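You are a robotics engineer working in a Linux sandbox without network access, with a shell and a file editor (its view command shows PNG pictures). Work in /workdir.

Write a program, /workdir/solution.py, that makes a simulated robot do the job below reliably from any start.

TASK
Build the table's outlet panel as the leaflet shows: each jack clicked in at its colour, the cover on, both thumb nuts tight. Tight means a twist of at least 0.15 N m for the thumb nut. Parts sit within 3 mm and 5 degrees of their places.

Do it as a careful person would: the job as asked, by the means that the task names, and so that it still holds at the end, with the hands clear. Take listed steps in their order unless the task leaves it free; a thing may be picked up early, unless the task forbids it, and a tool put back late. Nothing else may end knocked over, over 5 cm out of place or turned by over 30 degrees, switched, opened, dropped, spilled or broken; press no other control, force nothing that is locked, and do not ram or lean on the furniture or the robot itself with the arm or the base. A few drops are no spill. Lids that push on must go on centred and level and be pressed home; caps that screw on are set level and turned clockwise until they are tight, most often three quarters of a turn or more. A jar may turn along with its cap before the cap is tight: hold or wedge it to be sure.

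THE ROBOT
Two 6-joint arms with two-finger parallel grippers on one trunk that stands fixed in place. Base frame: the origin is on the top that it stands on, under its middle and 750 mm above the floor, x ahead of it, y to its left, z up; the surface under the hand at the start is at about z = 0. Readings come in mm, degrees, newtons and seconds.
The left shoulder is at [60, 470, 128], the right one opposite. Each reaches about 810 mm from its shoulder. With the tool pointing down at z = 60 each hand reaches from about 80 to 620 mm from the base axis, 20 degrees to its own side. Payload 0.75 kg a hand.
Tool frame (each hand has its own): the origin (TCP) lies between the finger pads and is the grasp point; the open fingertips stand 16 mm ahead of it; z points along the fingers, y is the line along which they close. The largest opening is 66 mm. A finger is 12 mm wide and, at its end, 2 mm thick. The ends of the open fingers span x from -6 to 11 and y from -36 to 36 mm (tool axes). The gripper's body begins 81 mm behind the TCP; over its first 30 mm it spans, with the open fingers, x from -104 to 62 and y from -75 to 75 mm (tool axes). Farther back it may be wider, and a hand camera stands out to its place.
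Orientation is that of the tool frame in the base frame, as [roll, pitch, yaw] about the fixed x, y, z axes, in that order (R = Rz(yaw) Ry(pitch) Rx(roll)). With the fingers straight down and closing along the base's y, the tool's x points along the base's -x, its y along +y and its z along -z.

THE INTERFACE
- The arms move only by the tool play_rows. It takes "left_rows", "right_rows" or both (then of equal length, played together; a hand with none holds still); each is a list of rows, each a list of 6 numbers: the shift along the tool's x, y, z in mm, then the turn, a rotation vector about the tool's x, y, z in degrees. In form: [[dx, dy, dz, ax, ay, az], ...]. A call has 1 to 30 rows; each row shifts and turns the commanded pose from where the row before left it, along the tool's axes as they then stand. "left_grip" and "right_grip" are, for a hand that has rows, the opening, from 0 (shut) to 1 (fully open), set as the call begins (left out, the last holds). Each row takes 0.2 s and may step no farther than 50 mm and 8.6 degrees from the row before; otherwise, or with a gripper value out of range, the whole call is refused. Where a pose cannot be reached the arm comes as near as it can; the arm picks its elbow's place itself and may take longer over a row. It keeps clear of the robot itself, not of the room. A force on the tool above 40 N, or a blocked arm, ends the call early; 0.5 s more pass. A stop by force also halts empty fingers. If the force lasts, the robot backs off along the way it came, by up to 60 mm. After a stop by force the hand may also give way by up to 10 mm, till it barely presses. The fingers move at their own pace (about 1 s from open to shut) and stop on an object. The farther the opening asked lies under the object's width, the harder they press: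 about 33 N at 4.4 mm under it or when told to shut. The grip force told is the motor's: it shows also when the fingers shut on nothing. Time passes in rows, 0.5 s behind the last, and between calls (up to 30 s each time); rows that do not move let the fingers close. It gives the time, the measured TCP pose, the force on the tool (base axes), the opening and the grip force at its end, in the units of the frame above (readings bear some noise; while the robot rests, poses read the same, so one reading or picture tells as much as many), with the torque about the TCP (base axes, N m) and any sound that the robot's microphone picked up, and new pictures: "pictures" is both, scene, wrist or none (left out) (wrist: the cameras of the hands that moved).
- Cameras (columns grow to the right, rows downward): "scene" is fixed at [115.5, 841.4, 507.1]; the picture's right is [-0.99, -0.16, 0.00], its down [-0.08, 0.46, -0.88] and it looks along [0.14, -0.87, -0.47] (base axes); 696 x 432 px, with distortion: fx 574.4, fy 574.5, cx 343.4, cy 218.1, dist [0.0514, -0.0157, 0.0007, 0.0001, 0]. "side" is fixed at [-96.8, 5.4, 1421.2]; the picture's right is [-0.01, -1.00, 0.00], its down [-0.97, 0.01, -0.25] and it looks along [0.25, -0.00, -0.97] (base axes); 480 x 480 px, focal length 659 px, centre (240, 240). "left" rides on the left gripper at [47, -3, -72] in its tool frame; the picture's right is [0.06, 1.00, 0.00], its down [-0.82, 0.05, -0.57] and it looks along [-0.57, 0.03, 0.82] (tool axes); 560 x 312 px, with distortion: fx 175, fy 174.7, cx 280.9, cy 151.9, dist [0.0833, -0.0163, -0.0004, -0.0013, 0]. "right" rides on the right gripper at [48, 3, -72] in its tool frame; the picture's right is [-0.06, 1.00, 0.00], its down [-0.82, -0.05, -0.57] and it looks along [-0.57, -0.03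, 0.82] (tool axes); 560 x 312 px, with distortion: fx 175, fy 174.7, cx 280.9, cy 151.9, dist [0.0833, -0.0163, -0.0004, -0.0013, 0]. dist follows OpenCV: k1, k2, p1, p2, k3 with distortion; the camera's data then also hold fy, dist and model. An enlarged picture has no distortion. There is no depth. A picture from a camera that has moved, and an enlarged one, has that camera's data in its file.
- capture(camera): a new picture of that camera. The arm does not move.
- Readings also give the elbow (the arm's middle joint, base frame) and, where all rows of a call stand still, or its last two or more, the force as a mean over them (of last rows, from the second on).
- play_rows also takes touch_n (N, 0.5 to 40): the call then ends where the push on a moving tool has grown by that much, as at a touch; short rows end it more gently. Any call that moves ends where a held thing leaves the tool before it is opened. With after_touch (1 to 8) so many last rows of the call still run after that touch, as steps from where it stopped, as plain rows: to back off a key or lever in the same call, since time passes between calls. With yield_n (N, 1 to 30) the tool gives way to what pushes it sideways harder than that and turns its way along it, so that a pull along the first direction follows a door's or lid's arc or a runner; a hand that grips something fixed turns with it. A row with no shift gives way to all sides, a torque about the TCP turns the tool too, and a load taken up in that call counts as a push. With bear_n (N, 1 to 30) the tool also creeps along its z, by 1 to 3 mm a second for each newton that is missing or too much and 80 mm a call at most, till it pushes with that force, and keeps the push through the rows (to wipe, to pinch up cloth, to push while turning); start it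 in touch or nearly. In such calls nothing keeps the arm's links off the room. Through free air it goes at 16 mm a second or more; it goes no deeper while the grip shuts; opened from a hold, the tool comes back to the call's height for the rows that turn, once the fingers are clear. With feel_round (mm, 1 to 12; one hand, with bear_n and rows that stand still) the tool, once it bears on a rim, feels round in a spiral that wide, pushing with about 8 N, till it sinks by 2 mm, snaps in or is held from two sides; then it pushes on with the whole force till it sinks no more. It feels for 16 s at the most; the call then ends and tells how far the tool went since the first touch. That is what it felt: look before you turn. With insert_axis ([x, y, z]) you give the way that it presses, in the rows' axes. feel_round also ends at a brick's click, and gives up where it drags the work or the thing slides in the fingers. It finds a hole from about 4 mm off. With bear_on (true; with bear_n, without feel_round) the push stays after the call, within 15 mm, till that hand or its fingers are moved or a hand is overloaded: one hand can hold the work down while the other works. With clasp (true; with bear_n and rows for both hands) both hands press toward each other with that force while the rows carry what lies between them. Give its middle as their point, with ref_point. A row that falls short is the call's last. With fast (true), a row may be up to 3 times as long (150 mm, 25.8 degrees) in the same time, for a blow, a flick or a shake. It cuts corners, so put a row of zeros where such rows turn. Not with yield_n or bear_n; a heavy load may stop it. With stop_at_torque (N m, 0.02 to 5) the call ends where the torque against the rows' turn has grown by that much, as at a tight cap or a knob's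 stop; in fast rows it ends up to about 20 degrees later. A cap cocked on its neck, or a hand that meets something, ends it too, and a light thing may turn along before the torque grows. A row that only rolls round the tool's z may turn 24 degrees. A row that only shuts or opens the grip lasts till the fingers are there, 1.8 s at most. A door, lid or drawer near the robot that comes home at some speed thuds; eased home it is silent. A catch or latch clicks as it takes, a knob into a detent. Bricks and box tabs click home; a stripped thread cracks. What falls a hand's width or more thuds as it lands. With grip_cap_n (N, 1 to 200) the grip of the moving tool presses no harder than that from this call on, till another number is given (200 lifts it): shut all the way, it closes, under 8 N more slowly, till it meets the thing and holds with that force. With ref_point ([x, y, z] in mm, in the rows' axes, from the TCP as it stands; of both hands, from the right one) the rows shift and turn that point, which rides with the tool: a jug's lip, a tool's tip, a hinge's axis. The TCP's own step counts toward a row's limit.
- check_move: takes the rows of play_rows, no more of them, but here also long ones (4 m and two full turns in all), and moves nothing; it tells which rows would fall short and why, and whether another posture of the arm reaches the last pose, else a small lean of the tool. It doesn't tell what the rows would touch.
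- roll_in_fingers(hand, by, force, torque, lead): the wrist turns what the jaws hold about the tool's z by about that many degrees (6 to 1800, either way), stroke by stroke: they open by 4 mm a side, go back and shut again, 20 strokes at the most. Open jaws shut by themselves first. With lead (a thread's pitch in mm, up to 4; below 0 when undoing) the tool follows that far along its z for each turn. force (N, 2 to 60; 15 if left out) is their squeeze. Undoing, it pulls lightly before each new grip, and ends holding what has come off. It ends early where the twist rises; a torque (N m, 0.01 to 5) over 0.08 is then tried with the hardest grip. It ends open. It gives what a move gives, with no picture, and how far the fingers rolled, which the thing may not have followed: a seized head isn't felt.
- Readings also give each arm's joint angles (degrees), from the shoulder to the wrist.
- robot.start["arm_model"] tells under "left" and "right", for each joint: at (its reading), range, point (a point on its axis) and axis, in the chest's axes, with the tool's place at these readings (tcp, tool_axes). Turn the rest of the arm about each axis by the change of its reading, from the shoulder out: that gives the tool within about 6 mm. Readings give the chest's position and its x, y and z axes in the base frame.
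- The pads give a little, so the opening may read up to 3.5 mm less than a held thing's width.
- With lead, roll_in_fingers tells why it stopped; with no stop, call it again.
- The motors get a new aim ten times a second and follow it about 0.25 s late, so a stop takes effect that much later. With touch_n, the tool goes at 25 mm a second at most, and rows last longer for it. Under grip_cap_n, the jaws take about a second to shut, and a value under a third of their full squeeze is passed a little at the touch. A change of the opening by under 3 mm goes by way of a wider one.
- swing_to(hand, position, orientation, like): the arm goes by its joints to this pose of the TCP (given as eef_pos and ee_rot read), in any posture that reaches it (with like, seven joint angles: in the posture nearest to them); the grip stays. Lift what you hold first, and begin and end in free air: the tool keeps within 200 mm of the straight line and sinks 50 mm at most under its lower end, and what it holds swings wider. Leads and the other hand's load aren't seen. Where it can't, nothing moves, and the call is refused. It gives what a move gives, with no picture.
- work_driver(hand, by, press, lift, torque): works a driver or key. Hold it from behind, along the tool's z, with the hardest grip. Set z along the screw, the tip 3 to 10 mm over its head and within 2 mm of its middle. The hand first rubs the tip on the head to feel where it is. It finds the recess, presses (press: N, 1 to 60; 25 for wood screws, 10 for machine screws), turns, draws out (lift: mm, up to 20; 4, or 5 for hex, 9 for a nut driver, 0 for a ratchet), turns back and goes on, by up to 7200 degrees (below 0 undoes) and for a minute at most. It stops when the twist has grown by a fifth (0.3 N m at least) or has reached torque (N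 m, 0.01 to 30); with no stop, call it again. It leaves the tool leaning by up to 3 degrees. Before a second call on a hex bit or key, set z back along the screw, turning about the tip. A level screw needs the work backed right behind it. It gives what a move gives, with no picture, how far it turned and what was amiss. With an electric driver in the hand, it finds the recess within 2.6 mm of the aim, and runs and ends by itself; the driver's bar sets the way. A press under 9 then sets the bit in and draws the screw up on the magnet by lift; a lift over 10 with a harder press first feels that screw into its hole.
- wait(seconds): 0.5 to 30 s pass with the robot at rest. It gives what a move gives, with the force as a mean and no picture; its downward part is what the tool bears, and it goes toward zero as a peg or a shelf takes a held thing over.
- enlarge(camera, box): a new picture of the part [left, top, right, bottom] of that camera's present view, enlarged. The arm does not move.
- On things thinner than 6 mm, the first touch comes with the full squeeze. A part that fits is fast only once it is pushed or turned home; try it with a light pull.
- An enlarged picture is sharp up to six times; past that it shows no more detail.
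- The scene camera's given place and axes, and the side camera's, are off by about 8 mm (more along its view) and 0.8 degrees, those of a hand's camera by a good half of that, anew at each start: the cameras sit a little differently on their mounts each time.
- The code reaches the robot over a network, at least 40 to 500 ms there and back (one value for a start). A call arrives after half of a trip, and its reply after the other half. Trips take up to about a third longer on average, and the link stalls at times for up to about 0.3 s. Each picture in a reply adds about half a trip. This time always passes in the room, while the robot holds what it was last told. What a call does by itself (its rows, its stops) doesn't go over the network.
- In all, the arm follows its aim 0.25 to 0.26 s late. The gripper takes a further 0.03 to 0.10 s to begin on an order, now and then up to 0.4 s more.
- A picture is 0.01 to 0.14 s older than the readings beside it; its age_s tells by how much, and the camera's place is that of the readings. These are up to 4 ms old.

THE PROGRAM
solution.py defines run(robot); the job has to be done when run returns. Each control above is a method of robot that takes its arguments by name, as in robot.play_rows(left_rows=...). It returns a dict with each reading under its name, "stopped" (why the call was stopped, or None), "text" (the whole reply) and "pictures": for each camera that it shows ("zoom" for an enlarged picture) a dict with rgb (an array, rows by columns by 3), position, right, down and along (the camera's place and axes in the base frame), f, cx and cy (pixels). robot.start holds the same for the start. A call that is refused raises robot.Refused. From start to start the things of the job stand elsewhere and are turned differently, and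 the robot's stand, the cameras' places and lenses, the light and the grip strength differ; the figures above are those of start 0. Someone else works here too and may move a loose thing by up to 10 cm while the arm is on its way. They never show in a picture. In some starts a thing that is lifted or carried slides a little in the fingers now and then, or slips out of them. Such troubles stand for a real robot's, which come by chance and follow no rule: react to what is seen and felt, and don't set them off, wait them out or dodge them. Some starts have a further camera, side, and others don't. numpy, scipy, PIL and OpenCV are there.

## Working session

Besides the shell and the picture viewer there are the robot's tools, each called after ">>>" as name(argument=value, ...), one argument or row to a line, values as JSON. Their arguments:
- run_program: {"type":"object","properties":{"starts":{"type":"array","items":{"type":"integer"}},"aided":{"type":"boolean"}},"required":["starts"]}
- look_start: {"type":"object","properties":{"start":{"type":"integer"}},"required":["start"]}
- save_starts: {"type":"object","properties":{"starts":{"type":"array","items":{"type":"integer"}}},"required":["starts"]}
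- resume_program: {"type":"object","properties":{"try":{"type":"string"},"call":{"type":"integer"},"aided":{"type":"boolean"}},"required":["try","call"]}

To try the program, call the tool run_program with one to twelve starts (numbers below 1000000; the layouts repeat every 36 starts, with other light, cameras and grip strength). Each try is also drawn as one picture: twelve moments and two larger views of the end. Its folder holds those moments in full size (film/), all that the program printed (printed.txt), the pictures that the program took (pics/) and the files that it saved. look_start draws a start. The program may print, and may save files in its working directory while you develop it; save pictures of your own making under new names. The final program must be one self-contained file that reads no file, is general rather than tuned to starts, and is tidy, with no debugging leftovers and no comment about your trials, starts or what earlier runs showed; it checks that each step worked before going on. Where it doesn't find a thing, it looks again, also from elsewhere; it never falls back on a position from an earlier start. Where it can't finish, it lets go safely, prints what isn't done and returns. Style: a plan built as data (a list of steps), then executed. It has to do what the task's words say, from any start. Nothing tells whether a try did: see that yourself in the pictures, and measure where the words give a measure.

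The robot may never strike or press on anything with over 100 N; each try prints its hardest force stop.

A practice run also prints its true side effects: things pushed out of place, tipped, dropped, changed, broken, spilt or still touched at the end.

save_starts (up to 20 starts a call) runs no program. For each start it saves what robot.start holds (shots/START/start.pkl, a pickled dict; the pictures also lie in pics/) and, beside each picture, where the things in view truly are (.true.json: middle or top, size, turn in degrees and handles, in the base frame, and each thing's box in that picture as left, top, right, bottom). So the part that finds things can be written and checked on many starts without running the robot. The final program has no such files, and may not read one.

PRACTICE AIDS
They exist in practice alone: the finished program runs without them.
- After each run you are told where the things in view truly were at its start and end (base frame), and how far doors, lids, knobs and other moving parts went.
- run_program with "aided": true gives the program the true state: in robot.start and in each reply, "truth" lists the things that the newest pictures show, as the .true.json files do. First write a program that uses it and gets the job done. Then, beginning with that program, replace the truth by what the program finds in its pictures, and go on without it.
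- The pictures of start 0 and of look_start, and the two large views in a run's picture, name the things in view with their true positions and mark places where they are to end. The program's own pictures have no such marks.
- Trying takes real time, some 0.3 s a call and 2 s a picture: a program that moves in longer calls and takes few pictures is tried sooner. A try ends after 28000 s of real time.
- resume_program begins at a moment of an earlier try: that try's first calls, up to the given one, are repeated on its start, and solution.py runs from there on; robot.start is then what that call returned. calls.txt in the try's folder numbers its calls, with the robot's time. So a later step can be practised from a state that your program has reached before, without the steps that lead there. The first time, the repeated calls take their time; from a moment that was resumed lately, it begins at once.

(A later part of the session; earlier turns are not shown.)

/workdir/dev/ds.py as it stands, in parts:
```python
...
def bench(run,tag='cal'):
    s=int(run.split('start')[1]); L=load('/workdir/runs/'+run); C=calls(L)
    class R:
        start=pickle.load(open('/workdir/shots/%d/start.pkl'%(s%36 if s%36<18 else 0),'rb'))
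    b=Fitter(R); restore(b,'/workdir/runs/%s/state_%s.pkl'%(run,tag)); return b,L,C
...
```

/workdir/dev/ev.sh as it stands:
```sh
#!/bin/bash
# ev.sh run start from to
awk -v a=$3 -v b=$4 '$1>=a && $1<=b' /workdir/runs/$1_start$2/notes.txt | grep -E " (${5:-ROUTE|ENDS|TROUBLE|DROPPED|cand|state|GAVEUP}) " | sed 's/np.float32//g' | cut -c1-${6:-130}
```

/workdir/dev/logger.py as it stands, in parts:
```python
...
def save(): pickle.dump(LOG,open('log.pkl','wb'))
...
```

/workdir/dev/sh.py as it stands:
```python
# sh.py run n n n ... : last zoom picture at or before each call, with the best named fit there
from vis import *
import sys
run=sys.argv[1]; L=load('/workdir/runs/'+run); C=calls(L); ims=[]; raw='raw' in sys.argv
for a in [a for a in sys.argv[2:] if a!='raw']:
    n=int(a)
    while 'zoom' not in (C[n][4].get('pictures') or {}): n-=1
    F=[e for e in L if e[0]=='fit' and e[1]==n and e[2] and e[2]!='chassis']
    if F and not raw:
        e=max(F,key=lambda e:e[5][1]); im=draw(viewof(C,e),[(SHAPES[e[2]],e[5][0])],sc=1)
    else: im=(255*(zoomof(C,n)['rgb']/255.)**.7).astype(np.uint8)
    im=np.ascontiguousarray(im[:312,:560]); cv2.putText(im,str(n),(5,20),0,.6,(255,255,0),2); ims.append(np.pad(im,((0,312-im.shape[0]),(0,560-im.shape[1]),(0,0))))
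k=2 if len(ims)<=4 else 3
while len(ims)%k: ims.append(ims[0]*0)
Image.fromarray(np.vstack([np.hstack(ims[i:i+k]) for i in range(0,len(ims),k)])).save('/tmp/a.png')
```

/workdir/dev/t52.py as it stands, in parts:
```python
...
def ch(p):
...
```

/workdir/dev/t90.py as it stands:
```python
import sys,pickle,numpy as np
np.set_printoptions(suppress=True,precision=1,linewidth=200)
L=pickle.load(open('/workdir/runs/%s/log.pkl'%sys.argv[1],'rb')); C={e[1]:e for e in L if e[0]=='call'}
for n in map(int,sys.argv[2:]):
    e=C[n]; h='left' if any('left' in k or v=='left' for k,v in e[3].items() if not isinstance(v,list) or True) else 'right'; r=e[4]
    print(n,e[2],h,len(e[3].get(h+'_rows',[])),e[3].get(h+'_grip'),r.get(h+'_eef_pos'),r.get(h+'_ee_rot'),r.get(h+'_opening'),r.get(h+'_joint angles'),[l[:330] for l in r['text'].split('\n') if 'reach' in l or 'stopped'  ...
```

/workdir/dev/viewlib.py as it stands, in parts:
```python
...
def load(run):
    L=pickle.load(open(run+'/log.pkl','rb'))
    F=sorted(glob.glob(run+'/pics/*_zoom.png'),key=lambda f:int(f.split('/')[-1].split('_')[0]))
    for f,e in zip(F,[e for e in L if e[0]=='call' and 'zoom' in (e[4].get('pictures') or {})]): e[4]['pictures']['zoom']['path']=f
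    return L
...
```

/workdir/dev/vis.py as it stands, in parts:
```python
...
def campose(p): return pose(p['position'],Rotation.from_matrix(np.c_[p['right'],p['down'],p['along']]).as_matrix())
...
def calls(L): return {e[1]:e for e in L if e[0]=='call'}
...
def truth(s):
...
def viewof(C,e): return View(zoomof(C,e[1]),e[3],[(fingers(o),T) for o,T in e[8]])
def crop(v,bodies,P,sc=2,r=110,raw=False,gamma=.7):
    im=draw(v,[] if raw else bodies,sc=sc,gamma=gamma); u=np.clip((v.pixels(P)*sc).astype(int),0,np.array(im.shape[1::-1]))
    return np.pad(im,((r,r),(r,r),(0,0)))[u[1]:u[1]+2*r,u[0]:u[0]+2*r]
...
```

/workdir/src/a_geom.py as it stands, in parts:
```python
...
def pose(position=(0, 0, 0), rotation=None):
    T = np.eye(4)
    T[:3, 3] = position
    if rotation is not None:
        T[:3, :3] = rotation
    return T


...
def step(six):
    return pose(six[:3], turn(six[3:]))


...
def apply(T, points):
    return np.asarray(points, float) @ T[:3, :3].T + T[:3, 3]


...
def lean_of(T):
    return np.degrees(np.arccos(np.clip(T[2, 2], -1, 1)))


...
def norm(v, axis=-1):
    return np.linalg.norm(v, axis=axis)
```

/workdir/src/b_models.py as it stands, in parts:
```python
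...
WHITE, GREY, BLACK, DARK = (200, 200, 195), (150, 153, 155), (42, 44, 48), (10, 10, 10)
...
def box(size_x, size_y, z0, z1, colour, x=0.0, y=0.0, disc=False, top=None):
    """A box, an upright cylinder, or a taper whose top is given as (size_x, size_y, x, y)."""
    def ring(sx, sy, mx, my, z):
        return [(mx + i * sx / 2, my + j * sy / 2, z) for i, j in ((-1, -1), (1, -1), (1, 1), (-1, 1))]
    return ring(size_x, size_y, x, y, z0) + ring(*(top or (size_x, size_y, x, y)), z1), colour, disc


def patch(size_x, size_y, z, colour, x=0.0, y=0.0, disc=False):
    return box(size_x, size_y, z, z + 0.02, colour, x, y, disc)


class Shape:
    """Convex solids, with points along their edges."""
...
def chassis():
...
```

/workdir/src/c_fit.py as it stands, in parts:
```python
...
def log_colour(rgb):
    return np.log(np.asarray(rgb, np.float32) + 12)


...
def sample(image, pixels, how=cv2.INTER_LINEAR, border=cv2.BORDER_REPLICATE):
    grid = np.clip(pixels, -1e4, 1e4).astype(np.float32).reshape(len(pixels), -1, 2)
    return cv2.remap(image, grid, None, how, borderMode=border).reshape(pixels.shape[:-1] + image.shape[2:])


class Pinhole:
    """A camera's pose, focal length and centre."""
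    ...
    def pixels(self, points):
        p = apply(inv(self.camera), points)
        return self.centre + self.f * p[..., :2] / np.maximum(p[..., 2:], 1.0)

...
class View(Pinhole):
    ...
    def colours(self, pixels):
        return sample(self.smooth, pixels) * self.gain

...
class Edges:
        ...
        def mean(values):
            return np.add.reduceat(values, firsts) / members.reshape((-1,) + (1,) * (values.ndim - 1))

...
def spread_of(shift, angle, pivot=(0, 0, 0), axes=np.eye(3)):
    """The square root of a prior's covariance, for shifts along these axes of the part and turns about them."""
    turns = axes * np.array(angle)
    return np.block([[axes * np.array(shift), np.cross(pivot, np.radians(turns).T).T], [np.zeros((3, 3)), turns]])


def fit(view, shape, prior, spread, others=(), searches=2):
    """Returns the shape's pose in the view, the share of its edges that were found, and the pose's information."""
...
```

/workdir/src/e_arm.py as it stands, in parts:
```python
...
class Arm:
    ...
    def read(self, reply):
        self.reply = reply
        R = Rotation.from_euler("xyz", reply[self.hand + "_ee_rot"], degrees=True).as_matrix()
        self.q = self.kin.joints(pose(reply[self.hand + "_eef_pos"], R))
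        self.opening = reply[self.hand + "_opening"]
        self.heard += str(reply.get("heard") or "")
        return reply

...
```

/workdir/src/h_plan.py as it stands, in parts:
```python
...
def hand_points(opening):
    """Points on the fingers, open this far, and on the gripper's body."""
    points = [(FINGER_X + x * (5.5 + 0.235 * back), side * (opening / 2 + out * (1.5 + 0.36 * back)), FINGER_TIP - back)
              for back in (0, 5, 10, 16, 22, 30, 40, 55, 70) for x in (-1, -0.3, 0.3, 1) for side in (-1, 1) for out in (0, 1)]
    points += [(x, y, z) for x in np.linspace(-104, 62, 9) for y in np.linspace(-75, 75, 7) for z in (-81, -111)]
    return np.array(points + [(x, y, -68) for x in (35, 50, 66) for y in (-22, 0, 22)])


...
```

View /tmp/a.png

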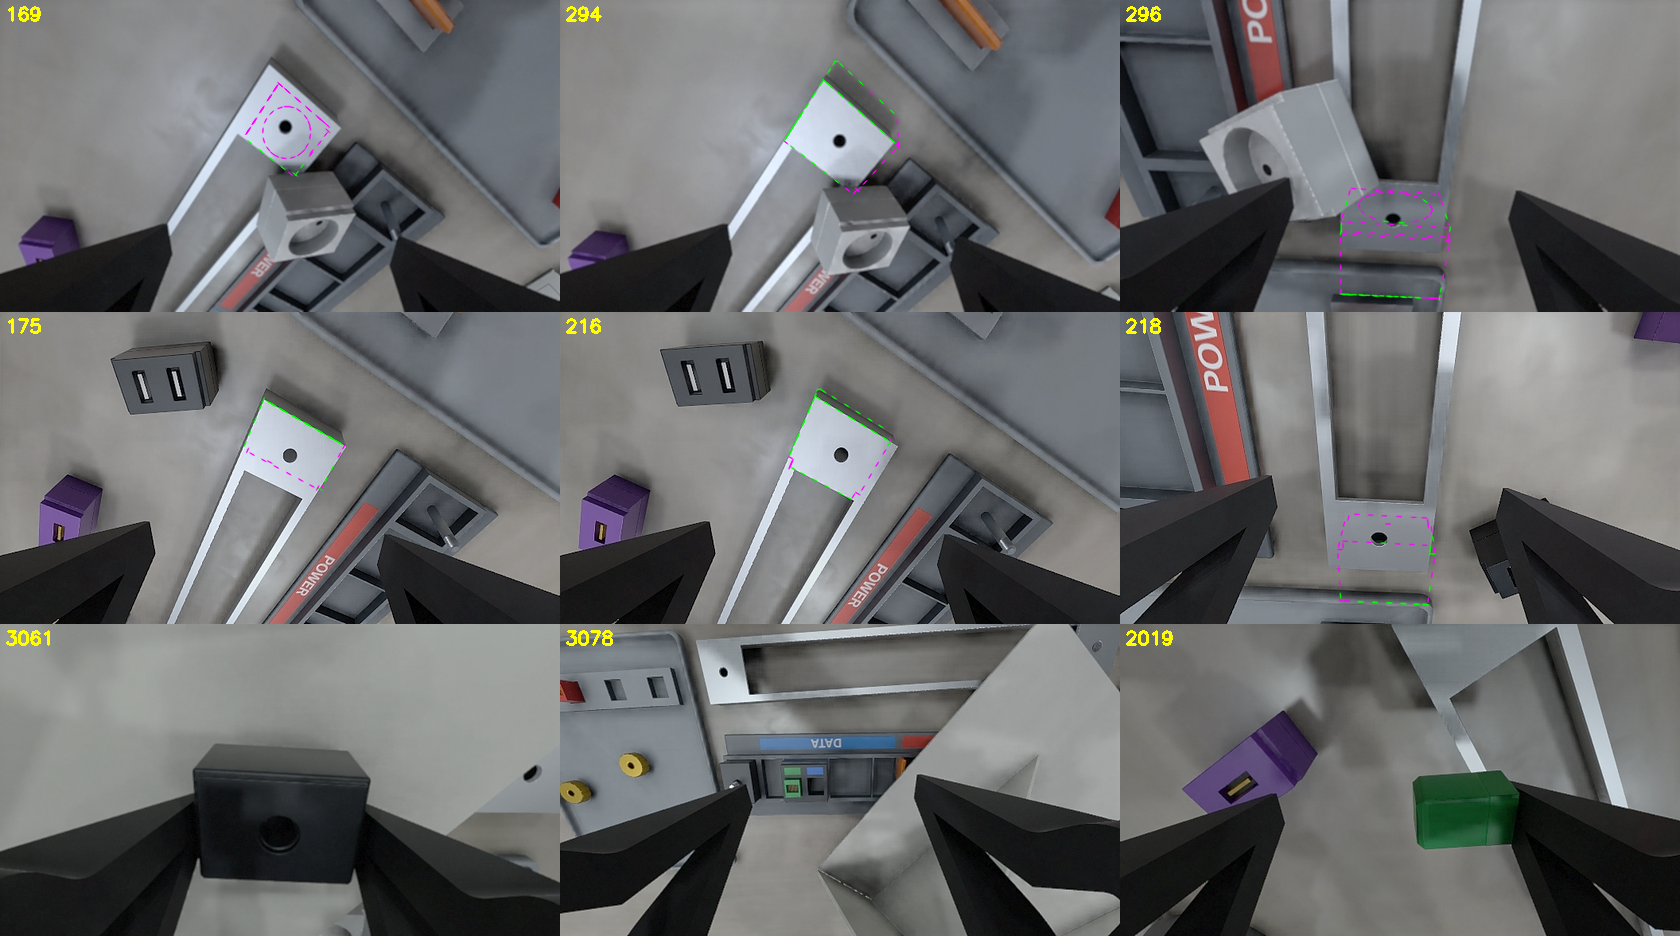

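View /workdir/runs/026_start9/film.png

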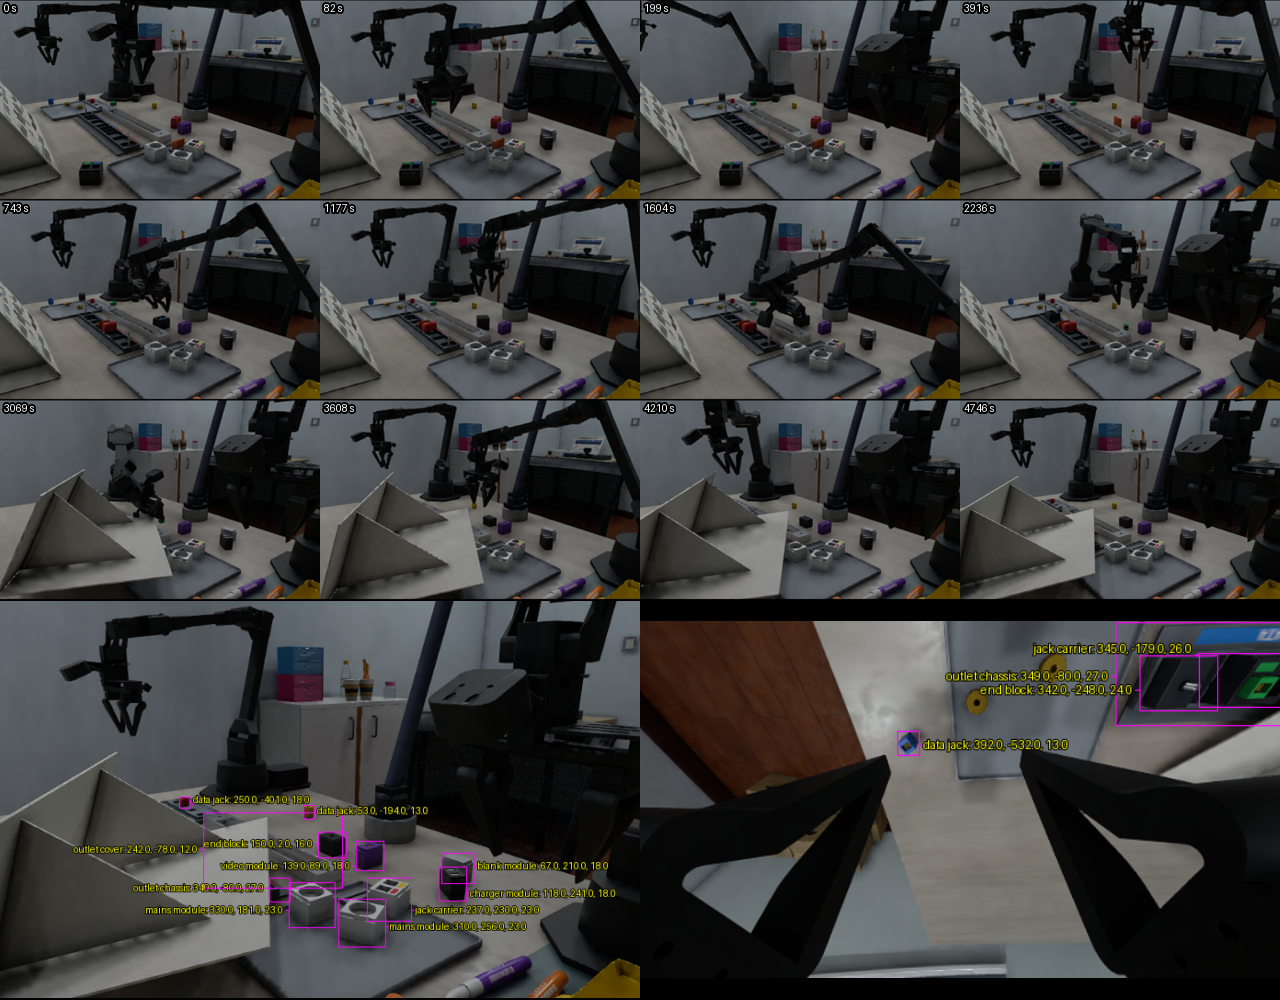

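```bash
cd /workdir/dev; cat > t92.py <<'E'
from ds import *
import sys
for run in sys.argv[1:]:
    b,L,C=bench(run); lf=b.chassis.T[0,3]+165; out=[]; aim={}
    for n,e in C.items():
        r=e[4]
        if e[2]=='play_rows':
            h='left' if 'left_rows' in e[3] else 'right'
            if h in aim:
                T=aim[h]; worst=(-999,)
                for row in e[3][h+'_rows']:
                    T=T@step(row); P=apply(T,hand_points(66)); P=P[abs(P[:,1]-b.chassis.T[1,3])<260]
                    if len(P):
                        o=P[:,0]-.4*P[:,2]-lf; worst=max(worst,(o.max(),tuple(P[o.argmax()].round())))
                if worst[0]>-25: out.append((n,h[0],round(worst[0]),tuple(map(int,worst[1]))))
        for h in('left','right'):
            if h+'_eef_pos' in r: aim[h]=pose(r[h+'_eef_pos'],Rotation.from_euler('xyz',r[h+'_ee_rot'],degrees=True).as_matrix())
    print(run,round(lf),round(b.chassis.T[1,3]),sorted(out,key=lambda o:-o[2])[:5])
E
python3 t92.py 026_start9 026_start14 021_start7 021_start8 020_start0 020_start1 020_start2 020_start3 020_start4 020_start5; python3 sh.py 026_start9 raw 2195 2250 2336 2440
```

```text
026_start9 514 -83 [(2301, 'r', 95, (687, -337, 195)), (2315, 'r', 74, (647, -332, 150)), (2303, 'r', 73, (664, -335, 192)), (2299, 'r', 50, (652, -329, 219)), (2316, 'r', 31, (590, -244, 114))]
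026_start14 519 -74 [(2069, 'r', 41, (653, -170, 235)), (2066, 'r', 40, (653, -172, 235)), (2068, 'r', 40, (653, -170, 235)), (2070, 'r', 25, (648, -175, 262)), (2287, 'l', 24, (651, 181, 270))]
021_start7 503 -68 [(130, 'r', 118, (715, -309, 236)), (132, 'r', 117, (714, -308, 235)), (297, 'l', 31, (606, 192, 181)), (662, 'r', 6, (556, -149, 116)), (664, 'r', 6, (555, -150, 114))]
021_start8 571 -24 [(199, 'l', -15, (625, 201, 174)), (187, 'l', -21, (616, 203, 165))]
020_start0 571 -15 [(247, 'l', 11, (656, 244, 185)), (258, 'l', -13, (632, 222, 186))]
020_start1 595 -29 [(379, 'l', -3, (636, 228, 109)), (377, 'l', -4, (637, 229, 114)), (378, 'l', -4, (637, 228, 114)), (380, 'l', -11, (638, 228, 133)), (375, 'l', -18, (632, 225, 138))]
020_start2 554 -28 [(695, 'l', -10, (583, 230, 97))]
020_start3 568 -70 [(624, 'r', 3, (622, -100, 127)), (625, 'r', 3, (622, -98, 126)), (626, 'r', 3, (622, -99, 126)), (627, 'r', -5, (624, -100, 153)), (622, 'r', -7, (618, -96, 143))]
020_start4 518 -70 [(227, 'l', 18, (580, 189, 112)), (228, 'l', 18, (580, 189, 110)), (226, 'l', 17, (580, 187, 113)), (229, 'l', 11, (543, 164, 37)), (224, 'l', 8, (582, 110, 141))]
020_start5 601 -16 [(336, 'l', -12, (638, 233, 123)), (337, 'l', -12, (638, 233, 121)), (335, 'l', -13, (638, 233, 123)), (855, 'r', -13, (633, -269, 112)), (856, 'r', -14, (632, -270, 112))]
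```

View /workdir/shots/9/pics/000_side.png

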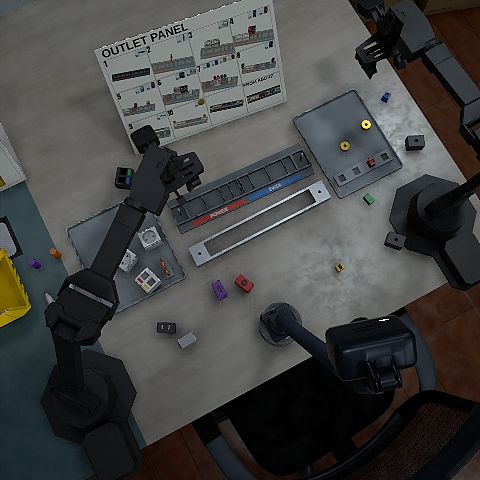

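```bash
cd /workdir/dev; python3 sh.py 026_start9 raw 2250 2302 2320 2336 2440 2500; cp /tmp/a.png /tmp/a1.png; python3 t90.py 026_start9 2314 2315 2316 2317 | cut -c1-220; python3 -c "
import pickle
L=pickle.load(open('/workdir/runs/026_start9/log.pkl','rb'))
for e in L:
    if e[0]=='call' and 2290<e[1]<2340 and e[4].get('heard'): print(e[1],e[4]['heard'])
print({t['name'] for t in __import__('json').load(open('/workdir/shots/9/pics/000_side.true.json'))['things']})"
```

```text
2314 swing_to right 0 None [573.7, -420.9, 107.4] [-179.1, -45.6, 52.1] 14.3 [-8.7, 21.8, 0.0, 95.4, 53.4, 51.8, 88.3] []
2315 play_rows right 30 None [466.1, -173.0, 112.1] [137.6, -5.7, -168.4] 14.3 [20.6, 28.8, 0.0, 81.4, 44.9, 73.5, -3.7] []
2316 play_rows right 30 None [232.9, -9.4, 115.5] [166.5, 43.8, -32.2] 14.3 [54.0, 39.6, 0.0, 63.1, 41.3, 96.7, -101.6] []
2317 play_rows right 5 None [177.1, 5.0, 78.7] [-176.6, 46.3, 1.9] 14.3 [60.8, 43.4, 0.0, 63.8, 40.7, 95.9, -123.9] []
{'outlet cover', 'barrier', 'mains module', 'outlet chassis', 'data jack', 'blank module', 'video module', 'end block', 'jack carrier', 'fuse module', 'charger module'}
```

View /tmp/a1.png

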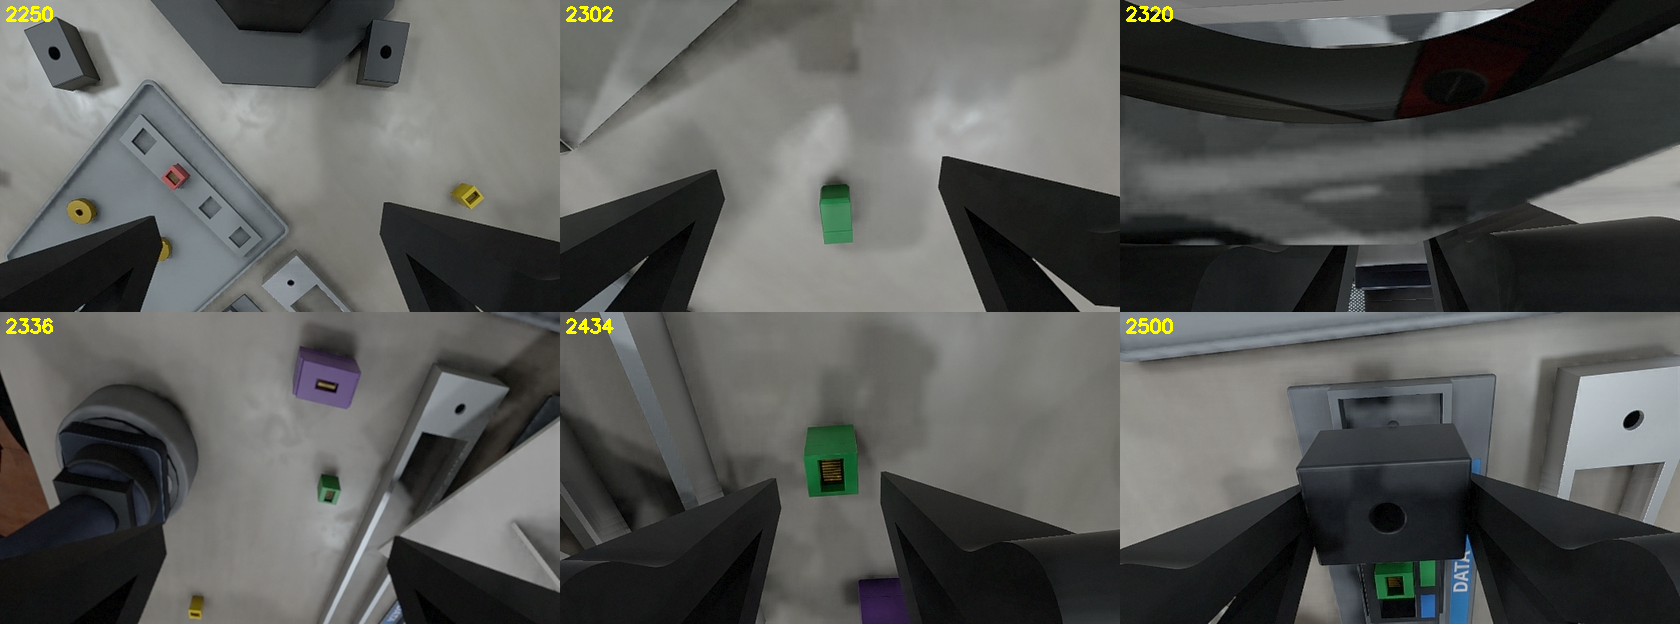

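```bash
cd /workdir/dev; cat > t93.py <<'E'
from vis import *
ims=[]
for s in range(18):
    st=pickle.load(open('/workdir/shots/%d/start.pkl'%s,'rb')); P=st['pictures']
    if 'side' not in P: continue
    p=P['side']; cam=Pinhole(campose(p),p['f'],np.array([p['cx'],p['cy']])-.5); ch=truth(s)[0][1]
    xs=np.arange(520,-40,-2.); ys=np.arange(340,-340,-2.)
    G=np.stack(np.broadcast_arrays(xs[:,None]+ch[0,3],ys[None]+ch[1,3],0),-1)
    im=np.ascontiguousarray((255*(sample(p['rgb'],cam.pixels(G),border=cv2.BORDER_CONSTANT)/255.)**.7).astype(np.uint8))
    for x in(165,200): cv2.line(im,(0,(520-x)//2),(340,(520-x)//2),(0,255,0),1)
    for y in(-200,200): cv2.line(im,((340-y)//2,0),((340-y)//2,200),(255,0,0),1)
    cv2.putText(im,'%d %.0f %.0f'%(s,ch[0,3],ch[1,3]),(2,275),0,.5,(255,255,0),1); ims.append(im)
k=5
while len(ims)%k: ims.append(ims[0]*0)
Image.fromarray(np.vstack([np.hstack(ims[i:i+k]) for i in range(0,len(ims),k)])).save('/tmp/a.png')
E
python3 t93.py
```

```text
(no output)
```

View /tmp/a.png

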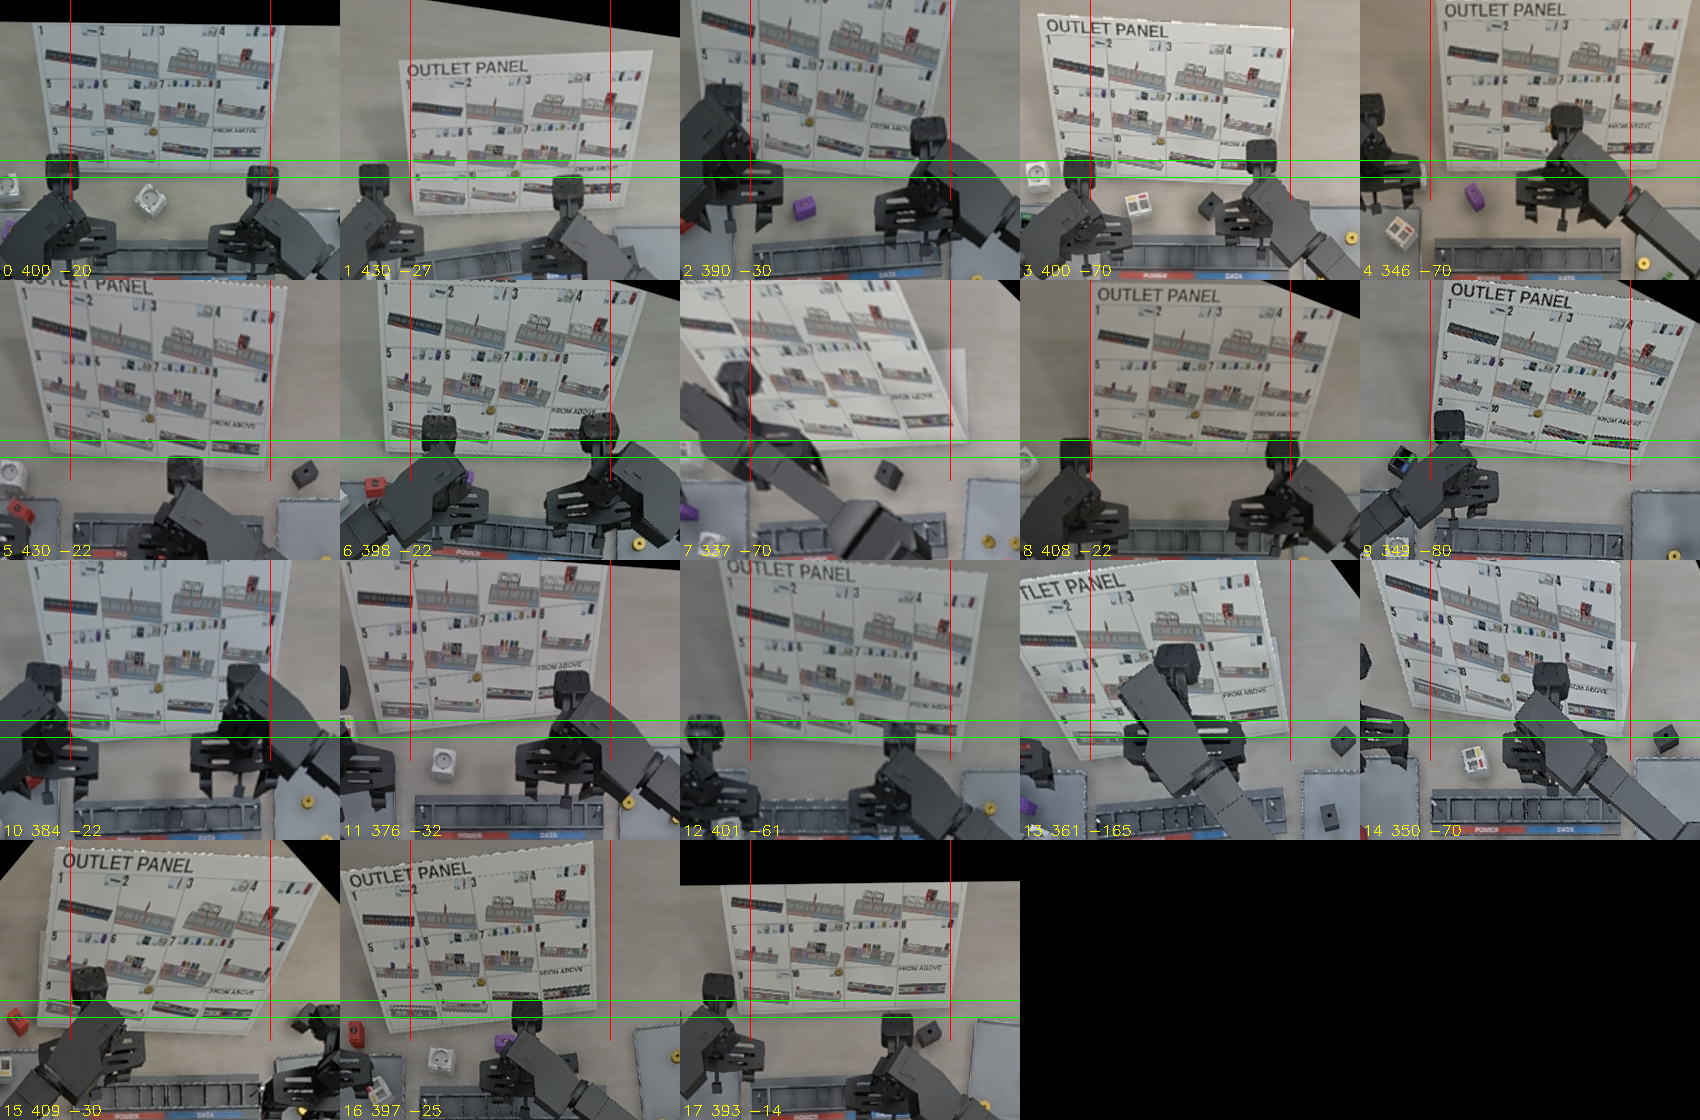

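```bash
cd /workdir/dev; cat > t94.py <<'E'
import pickle,glob,numpy as np,subprocess
np.set_printoptions(suppress=True,precision=0)
for d in sorted(glob.glob('/workdir/runs/0[12]*_start*')):
    try: N=open(d+'/notes.txt').read().split('\n')
    except: continue
    S=[l for l in N if ' reply ' in l and 'left the tool' in l]
    picks=[l for l in N if ' shut ' in l]
    if not S:
        if d.split('/')[-1][:3] in('020','021','026'): print(d.split('/')[-1],len(picks),'picks',end='; ')
        continue
    C={e[1]:e for e in pickle.load(open(d+'/log.pkl','rb')) if e[0]=='call'}
    for l in S:
        n=int(l.split()[0]); k=[i for i,p in enumerate(picks) if int(p.split()[0])<n][-1]; m=int(picks[k].split()[0]); h='left' if 'left_rows' in C[n][3] else 'right'
        name=[r for r in N if ' ROUTE ' in r and int(r.split()[0])<n][-1].split()[3:5]
        print('\n',d.split('/')[-1],name,'pick',k,'of',len(picks),'calls after',n-m,'dt %.1f'%(C[n][4]['time_s']-C[m][4]['time_s']),np.array(C[m][4][h+'_eef_pos']),np.array(C[n][4][h+'_eef_pos']),C[n][4][h+'_opening'],C[n][4].get('heard'))
E
python3 t94.py
```

```text
 016_start3 ['nut', 'right'] pick 6 of 9 calls after 134 dt 351.9 [ 437. -380.   23.] [ 400. -255.   64.] 0.0 None
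020_start0 21 picks; 020_start1 23 picks; 020_start2 23 picks; 020_start3 24 picks; 020_start4 22 picks; 020_start5 25 picks; 021_start10 15 picks; 021_start11 16 picks; 021_start12 2 picks; 021_start13 19 picks; 021_start14 15 picks; 021_start6 1 picks; 021_start7 27 picks; 
 021_start8 ['cover', 'right'] pick 20 of 25 calls after 2 dt 3.3 [298. -13.  18.] [300. -13.  84.] 0.0 None

 021_start9 ['black', 'carrier'] pick 12 of 13 calls after 2 dt 4.7 [499. 171.  32.] [362.  58. 107.] 0.0 None
026_start10 78 picks; 
 026_start11 ['end', 'block'] pick 46 of 48 calls after 1 dt 2.8 [167.   1.  32.] [167.   0.  79.] 0.0 None
026_start12 71 picks; 
 026_start13 ['black', 'carrier'] pick 12 of 20 calls after 2 dt 3.3 [178. -18.  34.] [178. -18.  95.] 0.0 None

 026_start14 ['black', 'carrier'] pick 1 of 28 calls after 2 dt 3.0 [119. 238.  32.] [120. 238.  87.] 0.0 None

 026_start14 ['black', 'carrier'] pick 14 of 28 calls after 3 dt 4.0 [ 338. -464.  188.] [ 338. -464.  188.] 59.0 None
026_start6 25 picks; 026_start7 19 picks; 
 026_start9 ['black', 'carrier'] pick 9 of 51 calls after 2 dt 4.0 [175.   4.  26.] [176.   3.  72.] 0.1 None
```

```bash
cd /workdir/dev; cat > t95.py <<'E'
from vis import *
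ims=[]
L=load('/workdir/runs/026_start9'); C=calls(L)
ov=[int(l.split()[0]) for l in open('/workdir/runs/026_start9/notes.txt') if ' over ' in l]
for lo in (2470,2547,3048,3130,3256,3444):
    n=[o for o in ov if o>lo][0]; e=[e for e in L if e[0]=='fit' and e[1]==n and e[2]][0]
    v=viewof(C,e); T=e[5][0]; ims.append(crop(v,[],apply(T,(0,0,32)),sc=2,r=140,raw=True,gamma=.5)); print(n,e[5][1],v.f/norm(apply(T,(0,0,32))-v.camera[:3,3]))
Image.fromarray(np.hstack(ims)).save('/tmp/a.png')
E
python3 t95.py
```

```text
2475 0.9194927000905242 3.02467493738606
2550 0.9678733928995834 2.99775814519052
3051 0.8811061238535318 3.0697659007996103
3133 0.8851438469415958 2.9701861591833723
3261 0.9606647129213185 3.0611914051001454
3449 0.9015591912626505 2.974497567534665
```

View /tmp/a.png

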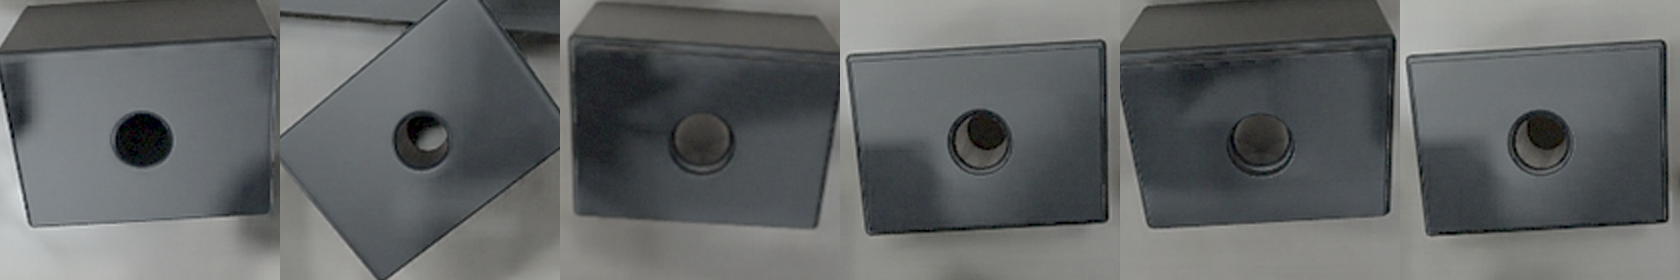

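```bash
cd /workdir/dev; cat > t96.py <<'E'
from vis import *
for D in (10.8,11.4):
  RING=Shape([patch(D,D,32,DARK,disc=True),box(20,20,30,32,BLACK)],0.7); keep=RING.run<16; RING.points,RING.tangents,RING.run=RING.points[keep],RING.tangents[keep],RING.run[keep]
  for run in ('026_start9','026_start11','020_start1','020_start3','021_start7','021_start8','020_start5'):
    L=load('/workdir/runs/'+run); C=calls(L); out=[]
    ov={int(l.split()[0]) for l in open('/workdir/runs/%s/notes.txt'%run) if ' over ' in l}
    for e in L:
        if e[0]=='fit' and e[1] in ov and e[2]=='end block' and lean_of(e[5][0])<20 and len(out)<14:
            v=viewof(C,e); T=e[5][0]; p=np.stack(np.meshgrid(np.arange(3.5,7,.1),np.radians(np.arange(0,360,10))),-1)
            best=None
            for dx,dy in product(np.arange(-.9,1,.3),repeat=2):
                P=np.stack([dx+p[...,0]*np.cos(p[...,1]),dy+p[...,0]*np.sin(p[...,1]),0*p[...,0]+32],-1)
                g=np.median(abs(np.gradient(log_colour(v.colours(v.pixels(apply(T,P)))).mean(-1),axis=1)),0)
                if best is None or g.max()>best.max(): best=g
            out.append('%d:%.1f/%.2f'%(e[1],3.5+.1*np.flatnonzero(best>.4*best.max())[-1],fit(v,RING,T,spread_of((.4,.4,.05),.01),searches=0)[1]))
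    print(D,run,' '.join(out))
E
python3 t96.py; ./ev.sh 026 9 2546 2577 'ROUTE|set|shut|hold|wide|reloc|TROUBLE|reply|over';  ./ev.sh 026 14 1400 1700 'ROUTE|set|shut|hold|wide|TROUBLE|cand' | grep -A7 'SKEW' | head -12
```

```text
10.8 026_start9 2475:5.1/0.59 2550:5.0/0.44 3051:5.7/0.95 3133:5.2/1.00 3261:5.2/1.00 3263:5.2/1.00 3384:5.7/1.00 3449:5.1/1.00 3573:5.2/0.92 3694:5.6/0.99 3815:5.3/0.90 3817:5.4/0.87 3882:5.6/1.00 3884:5.2/1.00
10.8 026_start11 4897:5.0/0.12 5081:5.1/0.44 5187:5.4/0.38 5307:5.1/0.63 5382:5.2/0.49
10.8 020_start1 567:4.8/0.59 569:4.9/0.48 596:5.1/0.42 598:4.9/0.10 617:4.9/0.22
10.8 020_start3 623:4.7/0.23 649:4.9/0.72 668:5.1/0.51
10.8 021_start7 661:5.1/0.32 709:4.9/0.00 728:5.0/0.65
10.8 021_start8 557:5.1/0.54 582:4.8/0.43 601:5.1/0.48
10.8 020_start5 812:4.9/0.23 854:5.2/0.72 873:5.0/0.31
11.4 026_start9 2475:5.1/0.49 2550:5.0/0.27 3051:5.7/0.84 3133:5.2/0.74 3261:5.2/0.67 3263:5.2/0.55 3384:5.7/0.56 3449:5.1/0.74 3573:5.2/0.67 3694:5.6/0.57 3815:5.3/0.62 3817:5.4/0.66 3882:5.6/0.70 3884:5.2/0.68
11.4 026_start11 4897:5.0/0.00 5081:5.1/0.42 5187:5.4/0.14 5307:5.1/0.22 5382:5.2/0.48
11.4 020_start1 567:4.8/0.20 569:4.9/0.30 596:5.1/0.49 598:4.9/0.31 617:4.9/0.50
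11.4 020_start3 623:4.7/0.33 649:4.9/0.36 668:5.1/0.49
11.4 021_start7 661:5.1/0.00 709:4.9/0.06 728:5.0/0.17
11.4 021_start8 557:5.1/0.43 582:4.8/0.48 601:5.1/0.04
11.4 020_start5 812:4.9/0.10 854:5.2/0.16 873:5.0/0.07
2546 3251 ROUTE end block right -20 51.4 -5 False [170.   0.] lean 0 0 SKEW
2548 3260 reloc end block 0.89 [ 0.   0.3 -1.5  0.  -0.   0.6]
2550 3263 reloc end block 0.89 [ 0.1  0.3 -0.6  0.1 -0.   0. ]
2550 3263 over [-0.8  0.6 -1.8  0.  -0.2 -0.2]
2553 3268 shut 50.2 51.4 [ 0.3 -0.2  0.7 -0.4  0.2 -0.1]
2560 3278   wide 0.30 0.28 [ 0.5 -0.1 -1.3  1.5  2.3  0.1]
2560 3278   hold 0.30 [0. 0. 0. 0. 0. 0.]
2561 3281 set [ 0.5  4.   6.4  1.   0.  -0.4]
```

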